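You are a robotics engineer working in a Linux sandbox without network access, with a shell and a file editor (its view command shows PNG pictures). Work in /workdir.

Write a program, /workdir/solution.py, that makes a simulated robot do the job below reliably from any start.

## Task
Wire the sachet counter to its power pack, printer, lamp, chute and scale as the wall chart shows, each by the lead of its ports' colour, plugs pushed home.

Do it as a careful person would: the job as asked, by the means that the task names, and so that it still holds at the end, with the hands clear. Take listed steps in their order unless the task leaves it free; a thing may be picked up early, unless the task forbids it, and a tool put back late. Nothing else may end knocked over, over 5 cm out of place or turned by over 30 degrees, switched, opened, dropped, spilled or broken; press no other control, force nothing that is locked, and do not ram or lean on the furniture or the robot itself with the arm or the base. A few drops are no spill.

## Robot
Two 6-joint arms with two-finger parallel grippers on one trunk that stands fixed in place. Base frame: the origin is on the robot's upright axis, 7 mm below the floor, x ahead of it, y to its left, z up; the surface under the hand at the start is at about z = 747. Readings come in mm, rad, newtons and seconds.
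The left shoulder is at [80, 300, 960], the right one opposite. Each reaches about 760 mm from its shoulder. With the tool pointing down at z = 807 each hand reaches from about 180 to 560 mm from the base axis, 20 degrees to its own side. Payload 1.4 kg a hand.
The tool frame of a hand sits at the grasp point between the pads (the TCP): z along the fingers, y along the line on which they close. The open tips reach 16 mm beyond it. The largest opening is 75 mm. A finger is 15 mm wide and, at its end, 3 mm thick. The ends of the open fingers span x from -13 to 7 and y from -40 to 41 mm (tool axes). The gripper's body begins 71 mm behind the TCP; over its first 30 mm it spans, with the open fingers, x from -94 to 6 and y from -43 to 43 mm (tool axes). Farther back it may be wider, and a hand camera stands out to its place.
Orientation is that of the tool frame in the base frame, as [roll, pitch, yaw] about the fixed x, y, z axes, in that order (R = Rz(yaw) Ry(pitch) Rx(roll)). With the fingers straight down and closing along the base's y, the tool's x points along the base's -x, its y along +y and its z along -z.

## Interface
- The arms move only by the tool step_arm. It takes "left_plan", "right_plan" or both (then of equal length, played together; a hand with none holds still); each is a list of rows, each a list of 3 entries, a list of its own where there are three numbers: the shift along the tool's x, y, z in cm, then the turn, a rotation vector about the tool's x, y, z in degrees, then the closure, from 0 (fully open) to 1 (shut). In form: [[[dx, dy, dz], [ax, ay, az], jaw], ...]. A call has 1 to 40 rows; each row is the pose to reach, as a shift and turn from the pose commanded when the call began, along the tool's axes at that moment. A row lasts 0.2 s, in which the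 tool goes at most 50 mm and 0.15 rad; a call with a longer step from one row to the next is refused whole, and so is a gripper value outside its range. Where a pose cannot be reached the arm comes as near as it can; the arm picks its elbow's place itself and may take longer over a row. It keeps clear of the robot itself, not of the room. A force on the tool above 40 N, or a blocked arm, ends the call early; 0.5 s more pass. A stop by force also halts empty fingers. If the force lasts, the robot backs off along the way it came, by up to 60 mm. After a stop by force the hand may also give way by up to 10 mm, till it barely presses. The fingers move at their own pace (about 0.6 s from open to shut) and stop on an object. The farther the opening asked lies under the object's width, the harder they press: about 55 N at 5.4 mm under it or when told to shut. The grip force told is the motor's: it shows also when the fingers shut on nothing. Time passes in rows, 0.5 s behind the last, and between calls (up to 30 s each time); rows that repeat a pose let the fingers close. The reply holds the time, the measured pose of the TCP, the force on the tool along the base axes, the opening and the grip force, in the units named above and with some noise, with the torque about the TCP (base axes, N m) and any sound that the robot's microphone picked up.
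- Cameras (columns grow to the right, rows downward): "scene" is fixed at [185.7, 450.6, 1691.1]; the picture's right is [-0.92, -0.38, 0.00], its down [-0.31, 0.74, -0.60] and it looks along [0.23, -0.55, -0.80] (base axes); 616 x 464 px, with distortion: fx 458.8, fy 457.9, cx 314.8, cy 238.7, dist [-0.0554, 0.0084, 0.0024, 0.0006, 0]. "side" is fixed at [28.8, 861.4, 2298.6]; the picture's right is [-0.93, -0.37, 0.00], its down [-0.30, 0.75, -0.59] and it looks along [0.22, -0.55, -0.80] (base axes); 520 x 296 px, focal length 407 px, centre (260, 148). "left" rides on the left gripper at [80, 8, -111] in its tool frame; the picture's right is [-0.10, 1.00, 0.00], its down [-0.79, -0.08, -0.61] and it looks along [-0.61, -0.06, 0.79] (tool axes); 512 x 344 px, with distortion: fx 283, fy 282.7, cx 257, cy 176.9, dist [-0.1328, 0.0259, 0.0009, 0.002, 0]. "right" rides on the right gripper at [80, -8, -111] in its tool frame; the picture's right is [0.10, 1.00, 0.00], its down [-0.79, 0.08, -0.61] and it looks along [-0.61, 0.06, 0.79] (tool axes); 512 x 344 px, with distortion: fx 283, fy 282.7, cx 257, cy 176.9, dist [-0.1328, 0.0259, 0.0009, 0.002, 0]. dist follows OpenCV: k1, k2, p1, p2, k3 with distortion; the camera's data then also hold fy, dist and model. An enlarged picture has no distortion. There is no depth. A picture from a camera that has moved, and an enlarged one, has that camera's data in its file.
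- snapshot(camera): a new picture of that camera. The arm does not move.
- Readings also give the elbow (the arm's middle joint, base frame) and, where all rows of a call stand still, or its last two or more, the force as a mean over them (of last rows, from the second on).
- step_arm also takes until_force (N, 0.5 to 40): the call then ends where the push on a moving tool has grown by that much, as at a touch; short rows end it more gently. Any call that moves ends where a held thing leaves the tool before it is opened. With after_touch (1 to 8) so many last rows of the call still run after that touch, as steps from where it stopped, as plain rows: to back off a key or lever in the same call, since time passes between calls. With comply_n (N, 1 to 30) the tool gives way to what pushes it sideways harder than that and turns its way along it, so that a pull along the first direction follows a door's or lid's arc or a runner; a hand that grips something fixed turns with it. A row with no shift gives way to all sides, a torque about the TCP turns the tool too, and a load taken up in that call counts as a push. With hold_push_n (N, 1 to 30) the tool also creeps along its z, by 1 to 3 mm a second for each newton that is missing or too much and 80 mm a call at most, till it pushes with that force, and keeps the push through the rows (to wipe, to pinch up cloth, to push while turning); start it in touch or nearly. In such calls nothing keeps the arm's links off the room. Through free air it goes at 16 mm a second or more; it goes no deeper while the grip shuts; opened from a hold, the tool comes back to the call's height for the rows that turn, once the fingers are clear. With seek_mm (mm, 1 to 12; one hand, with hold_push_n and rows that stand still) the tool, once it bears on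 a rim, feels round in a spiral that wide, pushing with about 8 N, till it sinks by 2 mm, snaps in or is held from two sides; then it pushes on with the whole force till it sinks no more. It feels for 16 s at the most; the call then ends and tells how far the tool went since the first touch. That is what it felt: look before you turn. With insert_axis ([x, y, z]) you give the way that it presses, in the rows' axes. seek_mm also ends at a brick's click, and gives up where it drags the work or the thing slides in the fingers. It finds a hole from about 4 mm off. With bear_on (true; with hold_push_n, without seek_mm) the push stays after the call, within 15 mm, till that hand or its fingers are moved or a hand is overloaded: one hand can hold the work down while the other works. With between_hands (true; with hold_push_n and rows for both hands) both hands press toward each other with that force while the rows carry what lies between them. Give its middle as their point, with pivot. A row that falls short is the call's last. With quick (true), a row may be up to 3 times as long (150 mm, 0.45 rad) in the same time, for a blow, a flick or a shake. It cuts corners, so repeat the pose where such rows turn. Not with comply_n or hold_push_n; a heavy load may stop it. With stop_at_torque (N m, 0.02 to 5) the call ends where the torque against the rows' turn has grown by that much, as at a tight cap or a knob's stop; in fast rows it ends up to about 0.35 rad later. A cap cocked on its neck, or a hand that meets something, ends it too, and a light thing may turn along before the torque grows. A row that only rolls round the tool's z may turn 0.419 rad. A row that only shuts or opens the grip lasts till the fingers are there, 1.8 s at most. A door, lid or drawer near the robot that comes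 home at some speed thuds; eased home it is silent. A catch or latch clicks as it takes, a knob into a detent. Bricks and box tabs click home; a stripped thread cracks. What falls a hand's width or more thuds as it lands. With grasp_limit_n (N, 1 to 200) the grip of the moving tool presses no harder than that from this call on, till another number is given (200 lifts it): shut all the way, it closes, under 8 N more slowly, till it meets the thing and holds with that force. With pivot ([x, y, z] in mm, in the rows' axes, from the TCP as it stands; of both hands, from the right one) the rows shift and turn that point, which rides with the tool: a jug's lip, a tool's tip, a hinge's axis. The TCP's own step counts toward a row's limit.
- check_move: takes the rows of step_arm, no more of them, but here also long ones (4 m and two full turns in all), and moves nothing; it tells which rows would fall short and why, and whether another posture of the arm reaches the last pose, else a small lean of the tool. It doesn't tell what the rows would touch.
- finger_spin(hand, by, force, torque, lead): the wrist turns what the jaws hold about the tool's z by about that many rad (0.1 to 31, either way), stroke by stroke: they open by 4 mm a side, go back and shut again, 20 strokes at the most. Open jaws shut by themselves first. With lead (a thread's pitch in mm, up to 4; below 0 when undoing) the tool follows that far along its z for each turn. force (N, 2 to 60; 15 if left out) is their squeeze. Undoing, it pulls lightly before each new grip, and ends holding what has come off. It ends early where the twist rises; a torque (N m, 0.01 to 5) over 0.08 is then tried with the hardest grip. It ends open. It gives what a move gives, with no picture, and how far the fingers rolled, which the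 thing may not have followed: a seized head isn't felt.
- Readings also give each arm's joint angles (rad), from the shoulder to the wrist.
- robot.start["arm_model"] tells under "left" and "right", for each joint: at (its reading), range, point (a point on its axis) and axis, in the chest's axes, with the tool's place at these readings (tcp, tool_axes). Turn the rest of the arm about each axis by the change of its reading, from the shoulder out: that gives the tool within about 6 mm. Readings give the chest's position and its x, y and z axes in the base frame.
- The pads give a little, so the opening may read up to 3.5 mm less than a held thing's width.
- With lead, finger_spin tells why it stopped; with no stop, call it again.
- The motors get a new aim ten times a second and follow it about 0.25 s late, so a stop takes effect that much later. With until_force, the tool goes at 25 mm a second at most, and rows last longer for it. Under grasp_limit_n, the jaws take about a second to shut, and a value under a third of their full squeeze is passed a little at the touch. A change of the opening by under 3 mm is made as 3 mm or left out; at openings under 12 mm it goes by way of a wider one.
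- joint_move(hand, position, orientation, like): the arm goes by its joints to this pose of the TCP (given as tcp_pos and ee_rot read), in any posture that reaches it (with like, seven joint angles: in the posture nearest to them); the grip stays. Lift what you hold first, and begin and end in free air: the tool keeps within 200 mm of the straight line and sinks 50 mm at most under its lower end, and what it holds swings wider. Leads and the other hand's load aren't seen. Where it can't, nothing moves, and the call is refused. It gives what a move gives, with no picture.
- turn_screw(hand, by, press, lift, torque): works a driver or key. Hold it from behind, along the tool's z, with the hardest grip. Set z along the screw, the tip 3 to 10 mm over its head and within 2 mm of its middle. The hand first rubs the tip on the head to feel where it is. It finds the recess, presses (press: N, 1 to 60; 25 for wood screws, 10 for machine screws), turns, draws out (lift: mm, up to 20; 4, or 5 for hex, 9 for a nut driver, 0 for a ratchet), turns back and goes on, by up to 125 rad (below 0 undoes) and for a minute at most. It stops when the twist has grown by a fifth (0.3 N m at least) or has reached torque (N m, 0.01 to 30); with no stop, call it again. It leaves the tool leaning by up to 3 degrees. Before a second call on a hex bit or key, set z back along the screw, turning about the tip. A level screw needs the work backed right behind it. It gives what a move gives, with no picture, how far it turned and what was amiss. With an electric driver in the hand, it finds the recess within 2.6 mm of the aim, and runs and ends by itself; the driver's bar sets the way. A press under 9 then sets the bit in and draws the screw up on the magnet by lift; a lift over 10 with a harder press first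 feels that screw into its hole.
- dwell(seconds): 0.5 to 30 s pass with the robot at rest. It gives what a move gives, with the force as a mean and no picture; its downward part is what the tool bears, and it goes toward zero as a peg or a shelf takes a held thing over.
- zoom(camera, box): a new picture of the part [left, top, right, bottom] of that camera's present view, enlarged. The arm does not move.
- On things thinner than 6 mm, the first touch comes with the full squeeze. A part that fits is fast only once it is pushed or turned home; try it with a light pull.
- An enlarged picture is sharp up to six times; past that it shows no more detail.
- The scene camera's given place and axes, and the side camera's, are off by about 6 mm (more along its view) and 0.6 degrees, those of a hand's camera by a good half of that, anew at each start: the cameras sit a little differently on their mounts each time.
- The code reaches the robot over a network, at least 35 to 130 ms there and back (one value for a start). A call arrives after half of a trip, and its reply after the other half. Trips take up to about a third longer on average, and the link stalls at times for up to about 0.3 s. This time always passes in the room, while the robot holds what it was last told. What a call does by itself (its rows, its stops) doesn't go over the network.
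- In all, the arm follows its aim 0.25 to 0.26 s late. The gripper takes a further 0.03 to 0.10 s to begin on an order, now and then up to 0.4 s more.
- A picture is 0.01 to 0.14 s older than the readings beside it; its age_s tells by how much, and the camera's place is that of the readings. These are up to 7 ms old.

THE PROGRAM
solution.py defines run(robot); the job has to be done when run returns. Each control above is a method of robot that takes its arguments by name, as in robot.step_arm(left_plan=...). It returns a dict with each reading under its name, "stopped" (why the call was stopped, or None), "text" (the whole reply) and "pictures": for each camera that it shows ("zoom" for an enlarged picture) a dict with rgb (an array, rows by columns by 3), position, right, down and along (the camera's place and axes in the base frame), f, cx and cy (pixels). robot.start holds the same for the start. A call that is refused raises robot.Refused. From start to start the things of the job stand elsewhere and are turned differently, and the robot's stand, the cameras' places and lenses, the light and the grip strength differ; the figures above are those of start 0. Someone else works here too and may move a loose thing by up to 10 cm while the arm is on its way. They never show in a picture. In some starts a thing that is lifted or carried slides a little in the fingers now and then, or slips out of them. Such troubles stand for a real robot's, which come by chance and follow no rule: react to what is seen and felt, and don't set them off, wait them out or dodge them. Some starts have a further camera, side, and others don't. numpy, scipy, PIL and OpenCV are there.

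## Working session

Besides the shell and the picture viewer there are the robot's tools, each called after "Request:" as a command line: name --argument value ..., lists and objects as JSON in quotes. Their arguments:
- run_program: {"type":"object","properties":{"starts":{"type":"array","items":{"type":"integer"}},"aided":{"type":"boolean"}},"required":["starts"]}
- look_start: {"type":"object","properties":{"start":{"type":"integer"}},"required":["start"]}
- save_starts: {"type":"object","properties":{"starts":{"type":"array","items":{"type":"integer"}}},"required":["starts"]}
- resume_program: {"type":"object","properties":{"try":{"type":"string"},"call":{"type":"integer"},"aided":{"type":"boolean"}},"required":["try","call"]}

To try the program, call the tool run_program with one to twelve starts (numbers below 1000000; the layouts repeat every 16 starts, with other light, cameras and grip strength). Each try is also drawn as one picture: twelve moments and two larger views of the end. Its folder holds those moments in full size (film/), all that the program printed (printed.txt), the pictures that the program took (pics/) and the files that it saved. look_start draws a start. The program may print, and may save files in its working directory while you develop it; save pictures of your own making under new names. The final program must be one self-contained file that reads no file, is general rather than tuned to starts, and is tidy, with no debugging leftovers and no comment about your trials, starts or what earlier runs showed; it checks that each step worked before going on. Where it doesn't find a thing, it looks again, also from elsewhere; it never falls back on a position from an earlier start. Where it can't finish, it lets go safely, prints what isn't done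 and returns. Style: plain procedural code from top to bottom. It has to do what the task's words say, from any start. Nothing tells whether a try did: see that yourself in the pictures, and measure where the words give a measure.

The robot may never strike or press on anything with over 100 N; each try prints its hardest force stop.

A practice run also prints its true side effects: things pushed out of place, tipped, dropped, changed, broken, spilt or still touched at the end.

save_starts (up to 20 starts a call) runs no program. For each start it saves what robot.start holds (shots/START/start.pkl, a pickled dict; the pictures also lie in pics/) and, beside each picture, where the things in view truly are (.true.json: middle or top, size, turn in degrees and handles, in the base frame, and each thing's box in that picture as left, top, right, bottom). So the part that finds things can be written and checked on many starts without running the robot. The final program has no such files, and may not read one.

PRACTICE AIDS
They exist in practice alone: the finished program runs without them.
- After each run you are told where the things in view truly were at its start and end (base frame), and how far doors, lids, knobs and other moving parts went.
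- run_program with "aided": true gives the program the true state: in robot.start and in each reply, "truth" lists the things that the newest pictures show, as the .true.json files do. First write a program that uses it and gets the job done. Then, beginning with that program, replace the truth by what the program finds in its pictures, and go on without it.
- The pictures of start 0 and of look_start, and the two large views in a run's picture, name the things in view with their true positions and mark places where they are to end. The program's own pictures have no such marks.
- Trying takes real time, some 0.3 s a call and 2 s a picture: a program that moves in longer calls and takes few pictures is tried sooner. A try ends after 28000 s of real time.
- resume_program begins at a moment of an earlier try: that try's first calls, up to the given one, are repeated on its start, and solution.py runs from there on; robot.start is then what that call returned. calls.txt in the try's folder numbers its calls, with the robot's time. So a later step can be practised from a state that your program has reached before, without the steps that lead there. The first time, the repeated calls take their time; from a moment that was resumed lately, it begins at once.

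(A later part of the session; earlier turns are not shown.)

```bash
cd /workdir && cat src/f_plan.py src/dev.py
```

```text
# ---------------------------------------------------------------- choosing the next move

def survey(first):
    """Pictures of the whole table, from both hands in turn."""
    views = []
    for hand in sorted(SIDE, key=lambda hand: hand != first):
        make_way_for(hand)
        S["opening"][hand] = 0.0
        y = 200 * SIDE[hand] - 10
        near = [tool(0, pitch, [x, y, 195]) for pitch in (-12, 0, 15) for x in range(-280, -150, 10)]
        near = [T for T in near if apply(bench_in_base(S["cal"]) @ T, camera_mount(hand)[:3, 3])[0] > TRUNK_FRONT + 10]
        far = [tool(0, pitch, [-160, y, 195]) for pitch in (0, 10, 20)]
        for poses in (far, near) if hand == first else (near, far):
            travel(hand, best_pose(hand, poses))
            views += [look(hand, box) for box in ((0, 0, 300, 202), (212, 0, 512, 202))]
    return views


def on_table(places):
    return np.c_[places, np.full(len(places), TABLE + 5)]


def loose_ends(colour, layers, clouds):
    """The ends of a lead that are still to be plugged in. Adds the lead's hidden parts to its cloud."""
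    ports = sorted((port for port in range(10) if COLOURS[port % 5] == colour), key=lambda port: port_place(port)[1])
    free = [port for port in ports if port not in S["plugged"]]
    if not free or len(clouds[colour]) < 30:
        return []
    plugs = find_plugs(layers, colour)[:len(free)]
    known = [plug[:2, 3] for plug in plugs] + [cord_start(port)[:2] for port in ports if port not in free]
    middle = clouds[colour][len(clouds[colour]) // 2, :2]
    line = trace(clouds[colour], *(known or [trace(clouds[colour], middle)[-1]]))
    hidden = max(0.0, LEAD - STEP * len(line) - BODY * (2 - len(free))) * len(known[:1])
    lines = [line, line[::-1]] if plugs else [line[::-1], line]
    ends = [{"colour": colour, "plug": plug, "line": line, "hidden": hidden * (plug is None)}
            for plug, line, _ in zip(plugs + [None, None], lines, free)]
    for end, port in zip(sorted(ends, key=lambda end: end["line"][0, 1]), free):
        end["port"] = port
    clouds[colour] = np.concatenate([clouds[colour], on_table(line), *[apply(plug, plug_solids(colour)[2]) for plug in plugs]])
    return ends


def openness(places):
    """How far places are from the table's edges and from under the robot's trunk."""
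    ahead = apply(bench_in_base(S["cal"]), on_table(places))[:, 0] - TRUNK_FRONT - 30
    return np.min([to_edge(places), ahead, places[:, 0] - MAP_CORNER[0], places[:, 1] - MAP_CORNER[1] - 50], axis=0)


def plan_spots():
    """A grid of places and headings for laying a plug down, and how surely each hand can take it there."""
    grid = np.stack(np.meshgrid(np.arange(-230.0, -35, 20), np.arange(-460.0, 401, 25), np.arange(-180.0, 180, 20), indexing="ij"), -1)
    S["spots"], S["handy"] = grid.reshape(-1, 3), {}
    for hand in SIDE:
        able = [room_at(hand, lying(*spot) @ plugging_grip(), 29.0) > 6 for spot in S["spots"]]
        S["handy"][hand] = uniform_filter(np.reshape(able, grid.shape[:3]) * 1.0, 3, mode=["nearest", "nearest", "wrap"]).ravel() * able


def direction(headings):
    return np.c_[np.cos(np.radians(headings)), np.sin(np.radians(headings))]


def carry_cost(end, behind, places, headings):
    """What speaks against carrying a lead to these places: a taut cord, or its far end pushed out of reach."""
    far, tether = end["line"][-1], tether_of(end["colour"], behind)
    if tether:
        return np.where(np.linalg.norm(places - tether[0][:2], axis=1) > tether[1], np.inf, 0)
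    slack = np.maximum(0, LEAD - behind - 60 - np.linalg.norm(places - 60 * direction(headings) - far, axis=1))
    pushed = far + slack[:, None] * direction(bearing(far - end["line"][-12:][0]))
    return 0.04 * slack + 0.5 * np.maximum(0, min(50, openness(far[None])[0]) - openness(pushed))


def detour(colour, places):
    """How much cord it takes to go from one port of a lead around these places to the other."""
    return sum(np.linalg.norm(places[:, :2] - cord_start(port)[:2], axis=1) for port in range(10) if COLOURS[port % 5] == colour)


def far_loops(colour, clouds):
    """The points of finished leads around which this one would be too short."""
    points = np.concatenate([clouds[COLOURS[port]] for port in range(5) if {port, port + 5} <= set(S["plugged"])] + [np.zeros((0, 3))])
    return points[detour(colour, points) > LEAD, :2]


def tried_cost(colour, kind, places):
    earlier = [place for other, done, place in S["tried"] if (other, done) == (colour, kind)]
    return 14 * np.exp(-(cdist(places, np.reshape(earlier, (-1, 2))) / 35) ** 2).sum(1)


def plug_moves(end, clouds):
    """The ways to plug this end in as it lies."""
    colour, plug, port, grip = end["colour"], end["plug"], end["port"], plugging_grip()
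    free, moves = free_room(colour, plug, 0, grip, clouds), []
    for rank, hand in enumerate(hands_for(port)):
        room = min(room_at(hand, above(plug @ grip, height), opening_for(colour, 0)) for height in (0, LIFT / 2, LIFT))
        if room > 5 and free > 2.5:
            cost = 2 * rank + 0.3 * max(0, 12 - room) + max(0, 7 - free) + tried_cost(colour, "plug", [plug[:2, 3]])[0]
            cost += min(60, carry_cost(end, 0, cord_start(port)[None, :2], [0])[0])
            moves.append(dict(end, hand=hand, thing=plug, behind=0, grip=grip, target=None, cost=cost))
    return moves


def steep_grips(end, clouds):
    """The ways to take this end from above, by its plug or by its cord: for each hand and turn, the best."""
    colour, line = end["colour"], end["line"]
    things = [(0, end["plug"])] + [(STEP * k + end["hidden"], cord_at(clouds[colour], line[k], bearing(line[k - 2] - line[k + 2])))
                                   for k in range(9, len(line) - 14, 3)]
    for behind, thing in things:
        if thing is None or openness(thing[None, :2, 3])[0] < (-25 if to_edge(thing[:2, 3]) > 12 else np.inf):
            continue
        opening, best = opening_for(colour, behind), {}
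        around = dict(clouds, own=on_table(line[np.abs(STEP * np.arange(len(line)) + end["hidden"] - behind) > 60]))
        for flip, (pitch, roll) in itertools.product((0, 180), TILTS):
            along = -10 * np.sin(np.radians(pitch)) * (-1 if flip else 1)
            grip = grip_pose(pitch, along, roll, flip, CORD if behind else RADIUS, opening)
            free = free_room(colour, thing, behind, grip, around)
            for hand in SIDE if free > 2.5 else []:
                room = min(room_at(hand, above(thing @ grip, height), opening) for height in (0, LIFT))
                cost = 0.1 * abs(pitch) + (0.5 if behind else 0.2) * abs(roll) + 0.5 * max(0, 16 - room) + max(0, 7 - free)
                cost += tried_cost(colour, "take", [thing[:2, 3]])[0] + (6 + 0.04 * behind if behind else 0)
                if room > 4 and cost < best.get((hand, flip), {"cost": np.inf})["cost"]:
                    best[hand, flip] = dict(end, hand=hand, thing=thing, behind=behind, grip=grip, cost=cost)
        if best:
            yield list(best.values())


def spot_costs(end, clouds):
    """How badly each spot suits this end's plug."""
    colour, places, ahead = end["colour"], S["spots"][:, :2], direction(S["spots"][:, 2])
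    others = cKDTree(np.concatenate([clouds[other][:, :2] for other in clouds if other != colour]))
    clear = np.min([others.query(places + along * ahead)[0] + bonus for along, bonus in ((-40, 10), (-15, 0), (5, 0), (25, 5))], axis=0)
    cost = 30 * (1 - np.max([S["handy"][hand] for hand in hands_for(end["port"])], axis=0))
    cost += np.maximum(0, 36 - clear) + np.maximum(0, 40 - openness(places)) + np.maximum(0, places[:, 0] + 70)
    cost += 40 * (detour(colour, places) > detour(colour, far_loops(colour, clouds)).min(initial=np.inf) - 30)
    return cost + tried_cost(colour, "lay", places) + 0.02 * np.linalg.norm(places - cord_start(end["port"])[:2], axis=1)


def shift_moves(end, clouds, limit):
    """The ways to lay this end down elsewhere that cost less than limit."""
    headings, line, suits, moves = S["spots"][:, 2], end["line"], spot_costs(end, clouds), []
    for grips in steep_grips(end, clouds):
        behind, thing = grips[0]["behind"], grips[0]["thing"]
        places = S["spots"][:, :2] - behind * direction(headings)
        cost = 12 + suits + carry_cost(end, behind, places, headings) + 0.02 * np.linalg.norm(places - thing[:2, 3], axis=1)
        cost += 0.12 * np.maximum(0, np.abs(wrap(headings - bearing(places - line[-1]))) - 50) + np.maximum(0, 20 - openness(places))
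        to_plug = line[0] - places
        trailing = np.abs(wrap(headings - bearing(to_plug))) + np.maximum(0, behind - end["hidden"] + 30 - np.linalg.norm(to_plug, axis=1))
        cost += max(0, behind - 35) * trailing / 250
        for move in grips:
            for spot in np.argsort(cost)[:300]:
                if move["cost"] + cost[spot] >= limit:
                    break
                target = lying(*places[spot], headings[spot], CORD if behind else RADIUS)
                if (all(room_at(move["hand"], above(target @ move["grip"], height), 29.0) > 12 for height in (0, LIFT))
                        and free_room(end["colour"], target, behind, move["grip"], clouds) > 0):
                    limit = move["cost"] + cost[spot]
                    moves.append(dict(move, target=target, cost=limit))
    return moves


def next_move(ends, clouds):
    """The best move. Leads near the devices come first, as the others will hang over them."""
    best = {"cost": np.inf}
    seated = [apply(seat(port), solid) for port in S["plugged"] for solid in plug_solids(COLOURS[port % 5])[:2]]
    clouds = dict(clouds, seated=np.concatenate(seated + [np.zeros((0, 3))]))
    for end in ends:
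        begun = tether_of(end["colour"]) or any(colour == end["colour"] for colour, _, _ in S["tried"][-1:])
        end["turn"] = (0 if begun else 5 - 0.25 * end["line"][:, 0].mean()) + 8 * (end["port"] < 5)
    for end in sorted(ends, key=lambda end: end["turn"]):
        caught = cdist(end["line"], far_loops(end["colour"], clouds)).min(initial=np.inf) < 5
        moves = plug_moves(end, clouds) if end["plug"] is not None and not caught else []
        limit = min([best["cost"] - end["turn"]] + [move["cost"] for move in moves])
        if limit > 12:
            moves += shift_moves(end, clouds, limit)
        dev_print("  end", end["colour"], end["port"], end["line"][0].round(), end["plug"] is not None, round(end["hidden"]), "caught" * bool(caught), round(end["turn"]), [(m["hand"][0], m["behind"], m["target"] is None, round(m["cost"])) for m in moves[-2:]])  # DEV
        best = min([best] + [dict(move, cost=move["cost"] + end["turn"]) for move in moves], key=lambda move: move["cost"])
    return best if "hand" in best else None


# ---------------------------------------------------------------- the job

def do_next_move():
    """Looks the table over and makes the move that helps most."""
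    views = survey(max(SIDE, key=lambda hand: np.abs(S["aim"][hand] - park_joints(hand)).max()))
    if "spots" not in S:
        find_edge(views)
        plan_spots()
    layers, clouds = make_map(views)
    for port in list(S["plugged"]):
        if cdist(clouds[COLOURS[port % 5]][:, :2], [cord_start(port)[:2]]).min(initial=np.inf) > 35 and not check_port(port):
            return
    ends = [end for colour in COLOURS for end in loose_ends(colour, layers, clouds)]
    move = next_move(ends, clouds)
    dev_move(views, clouds, ends, move)  # DEV
    if move is None:
        raise Trouble("no lead can be taken as it lies")
    make_way_for(move["hand"])
    if move["target"] is None:
        S["tried"].append((move["colour"], "plug", move["thing"][:2, 3]))
        plug_in(move)
    else:
        S["tried"] += [(move["colour"], "take", move["thing"][:2, 3]),
                       (move["colour"], "lay", apply(move["target"], [move["behind"], 0, 0])[:2])]
        shift_lead(move)


def attempt(step, *arguments):
    """Runs a step. If it fails, says why and brings the hands back to a safe state."""
    try:
        return step(*arguments)
    except (Trouble, S["robot"].Refused) as trouble:
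        print("Setback:", trouble)
        dev_print("TROUBLE", trouble)  # DEV
        for hand in SIDE:
            let_go(hand)
    return None


def run(robot):
    get_ready(robot)
    home = []
    for _ in range(40):
        if len(S["plugged"]) < 10:
            attempt(do_next_move)
        else:
            home = [port for port in sorted(range(10), key=lambda port: port_place(port)[1]) if attempt(check_port, port)]
            if len(S["plugged"]) == 10:
                break
    for hand in SIDE:
        S["opening"][hand] = OPEN
        attempt(park, hand)
    print("home", home, "plugged", S["plugged"])
import pickle, time, os
np.set_printoptions(precision=2, suppress=True, linewidth=200, legacy="1.25")
DEV = {"n": 0, "log": None}
def dev_print(*a):
    if DEV["log"] is None: DEV["log"] = open("log.txt", "a")
    print("[%s|%d]" % (S["reply"].get("t"), DEV["n"]), *[round(float(x), 2) if isinstance(x, (float, np.floating)) else x for x in a], file=DEV["log"], flush=True)
def dev_state():
    return {k: v for k, v in S.items() if k not in ("robot", "lens", "map")}
def dev_reply(r):
    DEV["n"] += 1
    extra = [l for l in r["text"].split("\n") if not l.startswith(("left_", "right_", "t:", "chest", "left joints", "right joints", "stops so far", "hardest"))]
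    if extra: dev_print("   >>", extra)
    with open("replies.pkl", "ab") as f: pickle.dump((DEV["n"], dict(S["aim"]), {k: v for k, v in r.items() if k not in ("pictures", "text")}), f)
def dev_picture(hand, picture):
    DEV["n"] += 1
    if not os.path.exists("lens.pkl"): pickle.dump(S["lens"], open("lens.pkl", "wb"))
    st = dev_state(); st["reply"] = {k: v for k, v in S["reply"].items() if k not in ("pictures", "text")}
    with open("shots.pkl", "ab") as f: pickle.dump((DEV["n"], hand, {k: v for k, v in picture.items() if k != "rgb"}, st), f)
def dev_truth(colour, near=None):
    ts = [t for t in S["reply"].get("truth") or [] if t["name"] == colour + " plug"]
    out = []
    for t in ts:
        heading = t["yaw"] + 90 - np.degrees(S["cal"][0])
        p = apply(inv(bench_in_base(S["cal"])), t["centre"]) - (PIN[colour] - BOOT) / 2 * np.array([np.cos(np.radians(heading)), np.sin(np.radians(heading)), 0])
        out.append(np.r_[p, wrap(heading), t["tilt"]])
    if near is not None and out: return min(out, key=lambda o: np.linalg.norm(o[:2] - near[:2]))
    return out
def dev_save(name, rgb):
    os.makedirs("dbg", exist_ok=True)
    cv2.imwrite("dbg/%04d_%s.jpg" % (DEV["n"], name), np.clip(rgb, 0, 255).astype(np.uint8)[:, :, ::-1], [cv2.IMWRITE_JPEG_QUALITY, 92])
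def dev_map_image(views, clouds, plugs=(), lines=(), marks=()):
    grid = map_grid(); a = np.zeros(grid.shape); best = np.zeros(grid.shape[:2])
    for view in views:
        shade, ground, seen, _ = top_view(view, grid)
        w = np.minimum(cv2.distanceTransform(np.uint8(seen), cv2.DIST_L2, 3), 30) / np.linalg.norm(grid - view["camera"][:3, 3], axis=2) ** 2
        a[w > best] = np.clip(120 * np.exp(shade - ground), 0, 255)[w > best]; best = np.maximum(best, w)
    b = np.ascontiguousarray(np.full(a.shape, 110.0) * (best > 0)[..., None]); a = np.ascontiguousarray(a)
    px = lambda p: np.round(np.asarray(p)[..., :2] - MAP_CORNER).astype(np.int32)
    for c, rgb in zip(COLOURS, [(0, 0, 0), (255, 255, 255), (255, 220, 0), (255, 0, 0), (0, 60, 255)]):
        for p in px(clouds[c]): b[max(p[1] - 1, 0):p[1] + 1, max(p[0] - 1, 0):p[0] + 1] = rgb
    for line in lines: cv2.polylines(b, [px(line)], False, (0, 255, 255), 1)
    shape = [[-16, 11, 0], [16, 11, 0], [30, 0, 0], [16, -11, 0], [-16, -11, 0]]
    for p in plugs: cv2.polylines(a, [px(apply(p, shape))], True, (0, 255, 0), 1)
    for p in marks: cv2.polylines(a, [px(apply(p, 0.7 * np.array(shape)))], True, (255, 0, 255), 2)
    return [np.ascontiguousarray(i.transpose(1, 0, 2)[::-1, ::-1]).astype(np.uint8) for i in (a, b)]
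def dev_resume(robot, folder, n):
    with open("/workdir/runs/%s/shots.pkl" % folder, "rb") as f:
        while True:
            k, hand, pic, st = pickle.load(f)
            if k > n: break
    assert k == n + 1
    S.clear(); S.update(st); S["robot"] = robot; S["reply"] = robot.start; DEV["n"] = n
    S["lens"] = pickle.load(open("/workdir/runs/%s/lens.pkl" % folder, "rb"))
def dev_overlay(view, colour, plugs):
    im = view["image"]; im = np.clip(255 * (im / np.percentile(im, 99)) ** 0.7, 0, 255).astype(np.uint8).copy()
    for plug, rgb in zip(plugs, [(0, 255, 0), (255, 0, 255)]):
        for p in project(view, view["camera"], apply(plug, plug_edges(colour, apply(inv(plug), view["camera"][:3, 3])).mean(0))):
            cv2.circle(im, tuple(int(round(x * 16)) for x in p), 16, rgb, -1, cv2.LINE_AA, 4)
    return im[::-1, ::-1].copy()
def dev_fit(views, colour, guess, plug, match):
    dev_print("  fit", colour, gap(inv(guess) @ plug, np.eye(4)) * [57.3, 57.3, 57.3, 1, 1, 1], match)
    dev_save("fit", np.hstack([dev_overlay(v, colour, [plug]) for v in views]))
def dev_check(hand, path, text):
    DEV["n"] += 1
    if "fall short" in text or DEV["n"] < 14: dev_print("   check", text[:200], [int(clearance(hand, q, 17)) for q in path])
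def dev_move(views, clouds, ends, move):
    marks = [] if move is None else [move["thing"]] + ([move["target"]] if move["target"] is not None else [])
    if move: dev_print("MOVE", move["hand"], move["colour"], move["port"], "behind", move["behind"], [np.r_[m[:2, 3], heading_of(m)].round() for m in marks], "grip", np.round(move["grip"][:3, 2], 1), round(move["cost"]))
    DEV["map"] = np.hstack(dev_map_image(views, clouds, [e["plug"] for e in ends if e["plug"] is not None], [e["line"] for e in ends], marks))
    dev_save("map", DEV["map"])
```

```bash
cd /workdir && cat src/b_cal.py src/c_plan.py
```

```text
# ---------------------------------------------------------------- pictures

def project(view, camera, points):
    local = (np.asarray(points) - camera[:3, 3]) @ camera[:3, :3]
    return view["centre"] + view["f"] * local[..., :2] / np.maximum(local[..., 2:], 1.0)


def sample(image, pixels):
    pixels = np.clip(pixels, -1e4, 1e4).astype(np.float32)
    if pixels.ndim == 2:
        return cv2.remap(image, pixels[None], None, cv2.INTER_LINEAR)[0]
    return cv2.remap(image, pixels, None, cv2.INTER_LINEAR)


def disc(radius):
    return cv2.getStructuringElement(cv2.MORPH_ELLIPSE, (2 * int(radius) + 1,) * 2)


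def cover(view, camera, solids, margin):
    """A mask of the pixels that lie within margin of any of these convex solids."""
    mask = np.zeros(view["image"].shape[:2], np.uint8)
    for points in solids:
        depth = (np.asarray(points) - camera[:3, 3]) @ camera[:3, 2]
        if depth.min() > 10:
            hull = cv2.convexHull(np.round(project(view, camera, points)).astype(np.int32))
            cv2.fillConvexPoly(mask, hull, 1)
            cv2.polylines(mask, [hull], True, 1, 1 + int(2 * margin * view["f"] / depth.mean()))
    return mask


def finger_solids(opening):
    solids = [[[x, s * (opening / 2 + y), z] for z, front, thick in pair for x in (front, 6.5) for y in (0, thick)]
              for s in (-1, 1) for pair in zip(FINGER, FINGER[1:])]
    return solids + [list(itertools.product((-94, 6.5), (-45, 45), (-64, -100)))]


def look(hand, box=WIDE):
    """A picture from the hand's camera, with the camera's place in the bench frame."""
    picture = S["robot"].zoom(camera=hand, box=[int(edge) for edge in box])["pictures"]["zoom"]
    dev_picture(hand, picture)  # DEV
    return make_view(hand, picture)


def given_camera(picture):
    u, _, vt = np.linalg.svd(np.array([picture["right"], picture["down"], picture["along"]]).T)
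    return pose(u @ vt, picture["position"])


def make_view(hand, picture):
    view = {"hand": hand, "image": picture["rgb"].astype(np.float32), "f": picture["f"],
            "centre": np.array([picture["cx"], picture["cy"]]), "slack": S["slack"][hand],
            "q": inverse(hand, given_camera(picture) @ inv(S["given mount"][hand]))}
    view["camera"] = view_camera(view, S["cal"])
    fingers = cover(view, camera_mount(hand), finger_solids(S["reply"][hand + "_width"]), 1.2)
    view["free"] = (1 - fingers).astype(np.float32)
    return view


def view_camera(view, cal):
    return true_pose(view["hand"], view["q"], cal, view["slack"]) @ camera_mount(view["hand"], cal)


def look_at(hand, point, reach):
    """An enlarged picture that shows at least reach mm around a bench-frame point."""
    lens = S["lens"][hand]
    local = apply(inv(here(hand) @ camera_mount(hand)), point)
    ray = local[:2] / max(local[2], 1.0)
    middle = np.array([lens["cx"], lens["cy"]]) + lens["f"] * ray * (1 + lens["dist"][0] * min(ray @ ray, 1.0))
    size = np.array(lens["rgb"].shape[1::-1])
    half = size * min(0.5, lens["f"] * reach / max(local[2], 1.0) / size[1])
    middle = np.clip(middle, half, size - half)
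    return look(hand, np.r_[middle - half, middle + half])


def colourness(image, colour):
    """A measure that is higher on things of this colour than around them."""
    r, g, b = np.moveaxis(image + 8, -1, 0)
    mean = (r + g + b) / 3
    if colour == "white":
        return np.log(np.minimum(np.minimum(r, g), b))
    if colour == "black":
        return -np.log(np.maximum(np.maximum(r, g), b))
    return {"red": r - g, "blue": b - (r + 2 * g) / 3, "yellow": np.minimum(r, g) - b}[colour] / mean


# ---------------------------------------------------------------- calibration

def find_finger_tips(view, brightness, mount, opening):
    y, z = np.meshgrid(np.arange(-20, 20, 0.125), np.arange(-32, 28, 0.125))
    ky, kz = np.meshgrid(np.arange(-40, 41) * 0.125, np.arange(-40, 41) * 0.125)
    inside = ((np.abs(ky) < 0.5) & (kz < -0.9)).astype(np.uint8)
    outside = ((np.abs(np.hypot(ky, kz + 1) - 3.2) < 0.3) & (kz > -1.5)).astype(np.uint8)
    tips = []
    for s in (-1, 1):
        grid = np.dstack([0 * y + FINGER_TIP[0], s * (opening / 2 + FINGER_TIP[1] + y), FINGER_TIP[2] + z])
        pixels = project(view, mount, grid)
        patch = cv2.GaussianBlur(sample(brightness, pixels), (0, 0), 1.2)
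        light, dark = cv2.erode(patch, outside, borderValue=0), cv2.dilate(patch, inside, borderValue=255)
        at = np.unravel_index(np.argmax(light - dark), patch.shape)
        if light[at] < 1.3 * dark[at]:
            return None
        tip = (np.abs(y - y[at]) < 2.5) & (np.abs(z - z[at]) < 2.2) & (patch < (light[at] + dark[at]) / 2)
        end = np.nonzero(tip.sum(1) >= 5)[0].max()
        tips.append(pixels[end, round(np.nonzero(tip[end - 5:end])[1].mean())])
    return np.array(tips)


def calibrate_mount(hand):
    """Finds how the camera sits on the hand from where it sees the open fingertips."""
    given, pictures = S["given mount"][hand], []
    S["opening"][hand] = OPEN
    for y, pitch in ((300, 5), (220, 0), (260, 50), (330, 60), (180, 10)):
        goal = inverse(hand, tool(0, pitch, [280 + pitch, y * SIDE[hand], 950 + pitch]))
        play(hand, between(hand, S["aim"][hand], goal) + [goal])
        view = look(hand, (130, 62, 382, 232))
        pictures.append(view["image"].max(2) / np.percentile(view["image"], 80) * 120)
        opening = S["reply"][hand + "_width"]
        tips = find_finger_tips(view, np.max(pictures, 0), given, opening) if len(pictures) > 1 else None
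        if tips is not None:
            points = [[FINGER_TIP[0], s * (opening / 2 + FINGER_TIP[1]), FINGER_TIP[2]] for s in (-1, 1)]
            fit = least_squares(lambda x: np.r_[3 * (project(view, nudge(given, x), points) - tips).ravel(),
                                                x / [0.004, 0.004, 0.004, 4, 4, 4]], np.zeros(6), x_scale="jac")
            dev_print("mount", hand, fit.x, fit.cost)  # DEV
            if fit.cost < 15:
                S["mount"][hand] = nudge(given, fit.x)
                return
    raise Trouble("the %s camera does not show its fingertips" % hand)


def port_place(port, cal=None):
    """Ports 0 to 4 are the counter's, 5 to 9 those of the devices, both in the order of COLOURS."""
    return np.array([0.0, (S["cal"] if cal is None else cal)[PORT_Y + port], 0.0])


def match_plate(view, camera, place, colour, blur):
    """Compares the picture with a port's plate. Gives the normal equations for the camera's nudge."""
    sight = place - camera[:3, 3]
    depth = sight @ camera[:3, 2]
    if depth < 30 or sight[0] < 0.4 * np.linalg.norm(sight):
        return None
    pixel = depth / view["f"]
    step = max(0.3, 0.6 * pixel, 0.4 * blur)
    count = int((PLATE + 2.2 + blur) / step)
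    y, z = np.meshgrid(np.arange(-count, count + 1) * step, np.arange(-count, count + 1) * step)
    points = place + np.dstack([0 * y, y, z])
    pixels = project(view, camera, points)
    seen = sample(view["free"], pixels) > 0.99
    if seen.mean() < 0.2:
        return None
    patch = sample(view["image"], pixels)
    if blur:
        share = cv2.GaussianBlur(seen.astype(np.float32), (0, 0), blur / step)
        patch = cv2.GaussianBlur(patch * seen[..., None], (0, 0), blur / step) / np.maximum(share, 1e-3)[..., None]
    soft = np.sqrt(blur ** 2 + (0.9 * pixel) ** 2 + 0.2 ** 2)
    rim, hole = box_distance(y, z, PLATE, PLATE, 1.6) / soft, box_distance(y, z, *HOLE[colour]) / soft
    thin = min(1, 0.3 / soft)
    shapes = np.dstack([ndtr(-rim), thin * np.exp(-rim ** 2 / 2), ndtr(-hole), thin * np.exp(-hole ** 2 / 2)])
    along_z, along_y = (part[seen] for part in np.gradient(shapes, step, axis=(0, 1)))
    basis = np.dstack([shapes, 1 + 0 * y, y / 100, z / 100])[seen]
    patch, rays, weight = patch[seen], points[seen] - camera[:3, 3], np.ones(seen.sum())
    for _ in range(3):
        ridge = np.diag([1, 1, 1, 1, 0, 1, 1]) * 2e-4 * len(basis)
        solver = np.linalg.inv(basis.T @ (basis * weight[:, None]) + ridge) @ (basis.T * weight)
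        paints = solver @ patch
        rest = patch - basis @ paints
        error = np.linalg.norm(rest, axis=1)
        scale = max(3 * np.median(error), 0.15 * np.linalg.norm(paints[:4], axis=1).max(), 1.0)
        weight = 1 / (1 + (error / scale) ** 2) ** 2
    H, b = np.zeros((6, 6)), np.zeros(6)
    for channel in range(3):
        gy, gz = along_y @ paints[:4, channel], along_z @ paints[:4, channel]
        slope = np.c_[-(gy * rays[:, 1] + gz * rays[:, 2]) / rays[:, 0], gy, gz]
        J = np.c_[np.cross(rays, slope), slope]
        J -= basis @ (solver @ J)
        H += J.T @ (J * weight[:, None])
        b += J.T @ (weight * rest[:, channel])
    signal = (basis[:, :4] @ paints[:4]).var(0).sum()
    noise = (weight * error ** 2).sum() / weight.sum()
    trust = step ** 2 / ((noise + 4) * 12 * soft ** 2)
    trust /= 1 + trust * (H[4, 4] + H[5, 5]) / 2 * (0.08 + 0.1 * pixel) ** 2
    return {"H": H * trust, "b": b * trust, "quality": signal / (signal + np.mean(error ** 2)),
            "seen": seen.mean(), "paint": paints[0] + paints[4]}


def find_counter(view):
    """The camera's rough place in the bench frame, from the counter's three coloured plates."""
    hsv = cv2.cvtColor(cv2.GaussianBlur(view["image"], (0, 0), 0.8) / 255, cv2.COLOR_RGB2HSV)
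    blobs = []
    for hue in HUE.values():
        mask = (np.abs(wrap(hsv[..., 0] - hue)) < 22) & (hsv[..., 1] > 0.42) & (view["free"] > 0)
        outlines = cv2.findContours(mask.astype(np.uint8), cv2.RETR_EXTERNAL, cv2.CHAIN_APPROX_NONE)[0]
        solid = [cv2.moments(o) for o in outlines if cv2.contourArea(o) > max(50, 0.85 * cv2.contourArea(cv2.convexHull(o)))]
        blobs.append([(m["m10"] / m["m00"], m["m01"] / m["m00"], np.sqrt(m["m00"])) for m in solid])
    best, best_camera = 3.0, None
    for trio in map(np.array, itertools.product(*blobs)):
        pixels, spacing = trio[:, :2], np.linalg.norm(trio[0, :2] - trio[2, :2]) / 2
        if np.linalg.norm(pixels[1] - pixels.mean(0)) > 0.1 * spacing or not 1.3 < spacing / trio[1, 2] < 2.5:
            continue
        ray = np.r_[(pixels[0] - view["centre"]), view["f"]] * PORT_PITCH / spacing
        guess = pose(view["camera"][:3, :3], -view["camera"][:3, :3] @ ray)
        places, spread = [port_place(port) for port in (2, 3, 4)], np.array([0.1, 0.05, 0.2, 100, 100, 100])
        fit = least_squares(lambda x: np.r_[3 * (project(view, nudge(guess, x), places) - pixels).ravel(), x / spread],
                            np.zeros(6), x_scale="jac")
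        camera = nudge(guess, fit.x)
        for blur in (3, 2, 2, 1, 1, 0):
            plates = [match_plate(view, camera, port_place(port), COLOURS[port], blur) for port in range(blur > 1, 5)]
            plates = [plate for plate in plates if plate]
            H = np.diag(spread ** -2) + sum(plate["H"] for plate in plates)
            camera = nudge(camera, np.linalg.solve(H, sum(plate["b"] for plate in plates) - gap(camera, guess) / spread ** 2))
        quality = sum(plate["quality"] for plate in plates)
        if quality > best:
            best, best_camera = quality, camera
    return best_camera


def camera_slopes(view, cal):
    """How the view's camera moves with each entry of the calibration."""
    camera, slopes = view_camera(view, cal), np.zeros((6, len(cal)))
    for entry in [*range(4), *range(HAND_AT[view["hand"]], HAND_AT[view["hand"]] + 10)]:
        slopes[:, entry] = gap(view_camera(view, cal + 1e-5 * np.eye(len(cal))[entry]), camera) / 1e-5
    return slopes


def learn_camera(view, camera):
    """Takes a roughly known place of the camera into the calibration."""
    cal, noise = S["cal"], np.diag([0.01, 0.01, 0.01, 3.0, 3.0, 3.0]) ** 2
    for _ in range(4):
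        J = camera_slopes(view, cal)
        gain = S["doubt"] @ J.T @ np.linalg.inv(J @ S["doubt"] @ J.T + noise)
        cal = S["cal"] + gain @ (gap(camera, view_camera(view, cal)) + J @ (cal - S["cal"]))
    S["cal"], S["doubt"] = cal, S["doubt"] - gain @ J @ S["doubt"]
    view["camera"] = camera


def aim_at_plates(view, ports, reach=22):
    """Turns the view's camera so that the coloured plates fall roughly where they are seen."""
    y, z = np.meshgrid(np.arange(-reach - 19.0, reach + 20), np.arange(-reach - 19.0, reach + 20))
    total, used = np.zeros(y.shape), []
    for port in ports:
        pixels = project(view, view["camera"], port_place(port) + np.dstack([0 * y, y, z]))
        if COLOURS[port % 5] in HUE and sample(view["free"], pixels).mean() > 0.7:
            patch = np.clip(colourness(sample(view["image"], pixels), COLOURS[port % 5]), 0.2, 0.7)
            total += cv2.blur(patch, (27, 27)) - cv2.blur(patch, (39, 39))
            used.append(port_place(port))
    if used:
        row, column = np.unravel_index(np.argmax(total[19:-19, 19:-19]), (2 * reach + 1,) * 2)
        wanted = np.mean(used, 0) - view["camera"][:3, 3]
        seen = wanted + [0, column - reach, row - reach]
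        view["camera"] = nudge(view["camera"], np.r_[np.cross(seen, wanted) / (wanted @ wanted), 0, 0, 0])


def learn_plates(view):
    """Fits the view to the plates found so far and takes the result into the calibration."""
    size = len(PRIOR)
    prior = np.diag(np.r_[np.zeros(size), np.array([0.002, 0.004, 0.002, 0.5, 0.5, 0.7]) ** -2])
    prior[:size, :size] = np.linalg.inv(S["doubt"])
    J = np.c_[camera_slopes(view, S["cal"]), np.eye(6)]
    expected, camera, change = view_camera(view, S["cal"]), view["camera"], np.zeros(size + 6)
    for blur in (4, 3, 2, 1, 0, 0):
        H, b, good = prior.copy(), np.zeros(size + 6), 0
        for port in S["found"]:
            plate = match_plate(view, camera, port_place(port, S["cal"] + change[:size]), COLOURS[port % 5], blur)
            if plate and plate["seen"] > 0.5 and plate["quality"] > (0.3 if blur else 0.65) and (port % 5 or blur < 3):
                A, now = J.copy(), gap(camera, expected)
                A[4, PORT_Y + port] -= 1
                now[4] -= change[PORT_Y + port]
                H += A.T @ plate["H"] @ A
                b += A.T @ (plate["b"] + plate["H"] @ now)
                good += 1
        change = np.linalg.solve(H, b)
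        camera = nudge(expected, J @ change)
    dev_print("learn", view["hand"], good, round(change @ prior @ change, 1), J @ change * [57, 57, 57, 1, 1, 1])  # DEV
    if good < 2 or change @ prior @ change > 60:
        return False
    S["cal"], S["doubt"] = S["cal"] + change[:size], np.linalg.inv(H)[:size, :size]
    view["camera"] = camera
    return True


def find_device_ports(view):
    """Looks along the row, on both sides of the counter, for the plates that are still missing."""
    ys = np.arange(-520.0, 521.0)
    y, z = np.meshgrid(ys, np.arange(-18.0, 19.0))
    pixels = project(view, view["camera"], np.dstack([0 * y, y, z]))
    strip, free = sample(view["image"], pixels), sample(view["free"], pixels)
    usable = (cv2.blur(free, (37, 37))[18] > 0.97) & (np.abs(ys) > 2.7 * PORT_PITCH)
    usable &= np.abs(ys - view["camera"][1, 3]) < -0.9 * view["camera"][0, 3]
    for port in sorted(set(range(5, 10)) - set(S["found"])):
        colour = COLOURS[port - 5]
        measure = colourness(strip, colour)
        score = np.where(usable, (cv2.blur(measure, (27, 27)) - cv2.blur(measure, (37, 37)))[18], -1)
        if colour == "white":
            score = np.where(usable, (cv2.blur(measure, (23, 15)) - cv2.blur(measure, (13, 5)))[18], -1)
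        for _ in range(3):
            if score.max() <= 0:
                break
            place = np.array([0, ys[np.argmax(score)], 0])
            score[np.abs(ys - place[1]) < 15] = -1
            for blur in (2, 1, 1, 0, 0):
                plate = match_plate(view, view["camera"], place, colour, blur)
                if not plate:
                    break
                place[1:] -= np.linalg.solve(plate["H"][4:, 4:] + 0.1 * np.eye(2), plate["b"][4:])
            if plate and plate["quality"] > 0.75 and abs(place[2]) < 3 and name_colour(plate["paint"]) == colour:
                S["cal"][PORT_Y + port] = place[1]
                S["found"].append(port)
                dev_print("port", colour, place, plate["quality"])  # DEV
                break


def name_colour(rgb):
    hue, saturation, value = cv2.cvtColor(np.float32(np.clip(rgb, 1, 255) / 255)[None, None], cv2.COLOR_RGB2HSV)[0, 0]
    if saturation > 0.45 and value > 0.15:
        return min(HUE, key=lambda colour: abs(wrap(hue - HUE[colour])))
    return "white" if value > 0.35 else "black"


def calibrate_arm(hand):
    """Finds the counter, then looks at the row of ports from many sides."""
    s = SIDE[hand]
    S["opening"][hand] = 10.0
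    for y, heading, pitch in ((90, 0, 45), (60, -25, 45), (160, 15, 45), (0, 0, 38), (120, -10, 52)):
        goal = inverse(hand, tool(heading * s, pitch, [330, y * s, 930]))
        play(hand, between(hand, S["aim"][hand], goal) + [goal])
        view = look(hand)
        camera = find_counter(view)
        if camera is not None:
            learn_camera(view, camera)
            if learn_plates(view):
                break
    else:
        raise Trouble("the %s camera does not find the counter" % hand)
    find_device_ports(view)
    tour = [(-130, -60, 90, 0, 40), (-75, -70, 50, 0, 52), (-130, -90, 75, 40, 40), (-130, 30, 75, 35, 30),
            (-75, 70, 50, 0, 52), (-130, 150, 75, -40, 45), (-130, 200, 80, 0, 45), (-75, 240, 50, 0, 52),
            (-130, 200, 75, 35, 45), (-140, 310, 90, -30, 30), (-130, 290, 80, 0, 45)]
    for x, y, z, heading, pitch in tour:
        goal = tool(heading * s, pitch, [x, y * s, z])
        if room_at(hand, goal, 10.0) < 8:
            continue
        travel(hand, goal)
        view = look(hand)
        aim_at_plates(view, S["found"])
        if learn_plates(view):
            find_device_ports(view)


# ---------------------------------------------------------------- moving about

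def hand_points(hand, opening):
    """Balls (x, y, z, radius) in the tool frame that outline the hand, its camera and its wrist."""
    balls = [[x, s * (opening / 2 + thick), z, 0] for z, front, thick in FINGER for x in (front, 6.5) for s in (-1, 1)]
    balls += [[x, y, z, 0] for x in (-94, 6.5) for y in (-44, 44) for z in (-70, -100)]
    return np.array(balls + [[87, 8 * SIDE[hand], -120, 18], [*WRIST, 36]])


def clearance(hand, q, opening):
    """The least distance of the hand from the devices, the wall and the robot's own trunk."""
    balls = hand_points(hand, opening)
    T = forward(hand, q + S["cal"][HAND_AT[hand]:][:6])
    link = turn("z", -SIDE[hand] * q[0]) @ turn("y", q[1] + q[2] + q[3])
    motors = apply(T, WRIST) + np.array([[-62, 0, 0], [0, 0, -WRIST_LINK]]) @ link.T
    points, radius = np.r_[apply(T, balls[:, :3]), motors], np.r_[balls[:, 3], 36, 42]
    trunk = np.maximum(points[:, 0] - TRUNK_FRONT, np.abs(points[:, 2] - TRUNK_MIDDLE) - TRUNK_HALF)
    shoulder = np.maximum(np.hypot(points[:, 0] - 60, np.abs(points[:, 1]) - 300) - 46, points[:, 2] - 1000)
    trunk = np.minimum(trunk, shoulder)
    x, y, z = apply(inv(bench_in_base(S["cal"])), points).T
    ports = [port_place(port)[1] for port in S["found"]]
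    devices = np.maximum(-x, z - 220)
    room = min((devices - radius).min(), (trunk - radius).min())
    if len(ports) == 10:
        weights = np.max([WEIGHTS[0] - x, max(ports) + WEIGHTS[1] - y, z - TABLE - 70], axis=0)
        room = min(room, (weights - radius).min(), (y - min(ports) + 175 - radius).min())
    return room


def room_at(hand, T, opening):
    """The clearance at a pose, in mm; the room left to the joints' ends counts at 200 mm a radian."""
    q = joints_for(hand, T)
    room = 200 * joint_room(q)
    return room if room < 0 else min(room, clearance(hand, q, opening))


def lowest(hand, T):
    balls = hand_points(hand, 20.0)
    return (apply(T, balls[:, :3])[:, 2] - balls[:, 3]).min()


def distance_to(T, opening, points):
    """How far bench-frame points stay from the fingers, and from the gap between them, at the pose T."""
    x, y, z = apply(inv(T), points).T
    depth, front, thick = np.array(FINGER[::-1]).T
    sides = [x - 6.5, 0.67 * (np.interp(z, depth, front) - x), np.abs(y) - opening / 2 - np.interp(z, depth, thick), z - 16]
    return np.max(sides, axis=0).min(initial=50.0)


def allowed(hand, path):
    """Asks the robot whether the arm would get through these joint aims."""
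    rows = rows_for(hand, path[::-1 - len(path) // 40][::-1])
    text = S["robot"].check_move(**{hand + "_plan": rows})["text"]
    dev_check(hand, path, text)  # DEV
    return "fall short" not in text


def find_way(hand, q0, q1, tether):
    """Rows from q0 to q1 that keep the hand clear, above the plugs and within a cord's reach, or None."""
    start, goal, opening = true_pose(hand, q0), true_pose(hand, q1), max(S["opening"][hand], 17.0)

    def margins(q):
        T = true_pose(hand, q)
        slack = tether[1] - np.linalg.norm(T[:3, 3] - tether[0]) if tether else 0
        return np.array([200 * joint_room(q) - 4, clearance(hand, q, opening) - 15, lowest(hand, T) - 20, slack])

    need = np.minimum(0, np.minimum(margins(q0), margins(q1))) - 2
    swept = between(hand, q0, q1, 22.0, 0.1)
    shares = np.arange(1, len(swept) + 1) / len(swept)
    for bow in ([0, 0, 0], None, [0, 0, 35], [-35, 0, 0], [-35, 0, 35], [35, 0, 0], [-70, 0, 35], [0, 0, 80], [70, 0, 0], [35, 0, 130]):
        path = swept
        if bow is not None:
            places = [start[:3, 3] * (1 - t) + goal[:3, 3] * t + np.sin(np.pi * t) * np.array(bow) for t in shares]
            path = [joints_for(hand, pose(true_pose(hand, q)[:3, :3], place)) for q, place in zip(swept, places)]
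        if all((margins(q) > need).all() for q in path) and allowed(hand, path):
            return [q for a, b in zip([q0] + path, path) for q in between(hand, a, b, 35.0, 0.14)]
    return None


def travel(hand, goal, tether=None):
    path = find_way(hand, S["aim"][hand], joints_for(hand, goal), tether)
    if path is None:
        raise Trouble("no clear way for the %s arm" % hand)
    go(hand, path + path[-1:])


def best_pose(hand, poses, need=8):
    """The first of these poses that leaves the arm enough room, or else the roomiest."""
    return max(poses, key=lambda T: min(need, room_at(hand, T, S["opening"][hand])))


def park_joints(hand):
    return inverse(hand, tool(0, 25, [270, 345 * SIDE[hand], 1060]))


def reset_aim(hand):
    """Commands the parked pose outright, since a stop leaves the command at a place that is not told."""
    parked = forward(hand, park_joints(hand))
    take_reply(S["robot"].joint_move(hand=hand, position=list(parked[:3, 3]),
                                     orientation=list(Rotation.from_matrix(parked[:3, :3]).as_euler("xyz"))))
    S["aim"][hand] = park_joints(hand)
    S["stopped"].discard(hand)


def park(hand):
    if np.abs(S["aim"][hand] - park_joints(hand)).max() > 0.05:
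        travel(hand, true_pose(hand, park_joints(hand)))
    if hand in S["stopped"]:
        reset_aim(hand)


def make_way_for(hand):
    park("left" if hand == "right" else "right")


def get_ready(robot):
    """Draws both arms back from the work and calibrates them."""
    S.clear()
    S.update(robot=robot, reply=robot.start, found=list(range(5)), doubt=np.diag(PRIOR ** 2), cal=np.zeros(len(PRIOR)),
             plugged=[], tried=[], stopped=set(), edge=np.array([0, 0, np.inf]),
             slack=dict.fromkeys(SIDE, 0.0), opening=dict.fromkeys(SIDE, OPEN))
    S["cal"][PORT_Y:PORT_Y + 5] = PORT_PITCH * np.arange(2, -3, -1)
    S["lens"] = {hand: robot.start["pictures"][hand] for hand in SIDE}
    S["given mount"] = {hand: inv(read_pose(hand)) @ given_camera(S["lens"][hand]) for hand in SIDE}
    S["trail"] = {hand: 0.85 * np.array([FRICTION, FRICTION]) for hand in SIDE}
    S["mount"] = dict(S["given mount"])
    S["aim"] = {hand: read_joints(hand) for hand in SIDE}
    for hand in SIDE:
        start = read_pose(hand)
        back = inverse(hand, shifted(start, x=min(0, 290 - start[0, 3]), z=np.clip(980 - start[2, 3], -10, 80)))
        play(hand, between(hand, S["aim"][hand], back) + between(hand, back, park_joints(hand)))
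        reset_aim(hand)
    for hand in SIDE:
        calibrate_mount(hand)
        calibrate_arm(hand)
        park(hand)
    dev_print("cal", S["cal"][:14], np.degrees(S["cal"][14:24]), np.degrees(S["cal"][24:]))  # DEV
```

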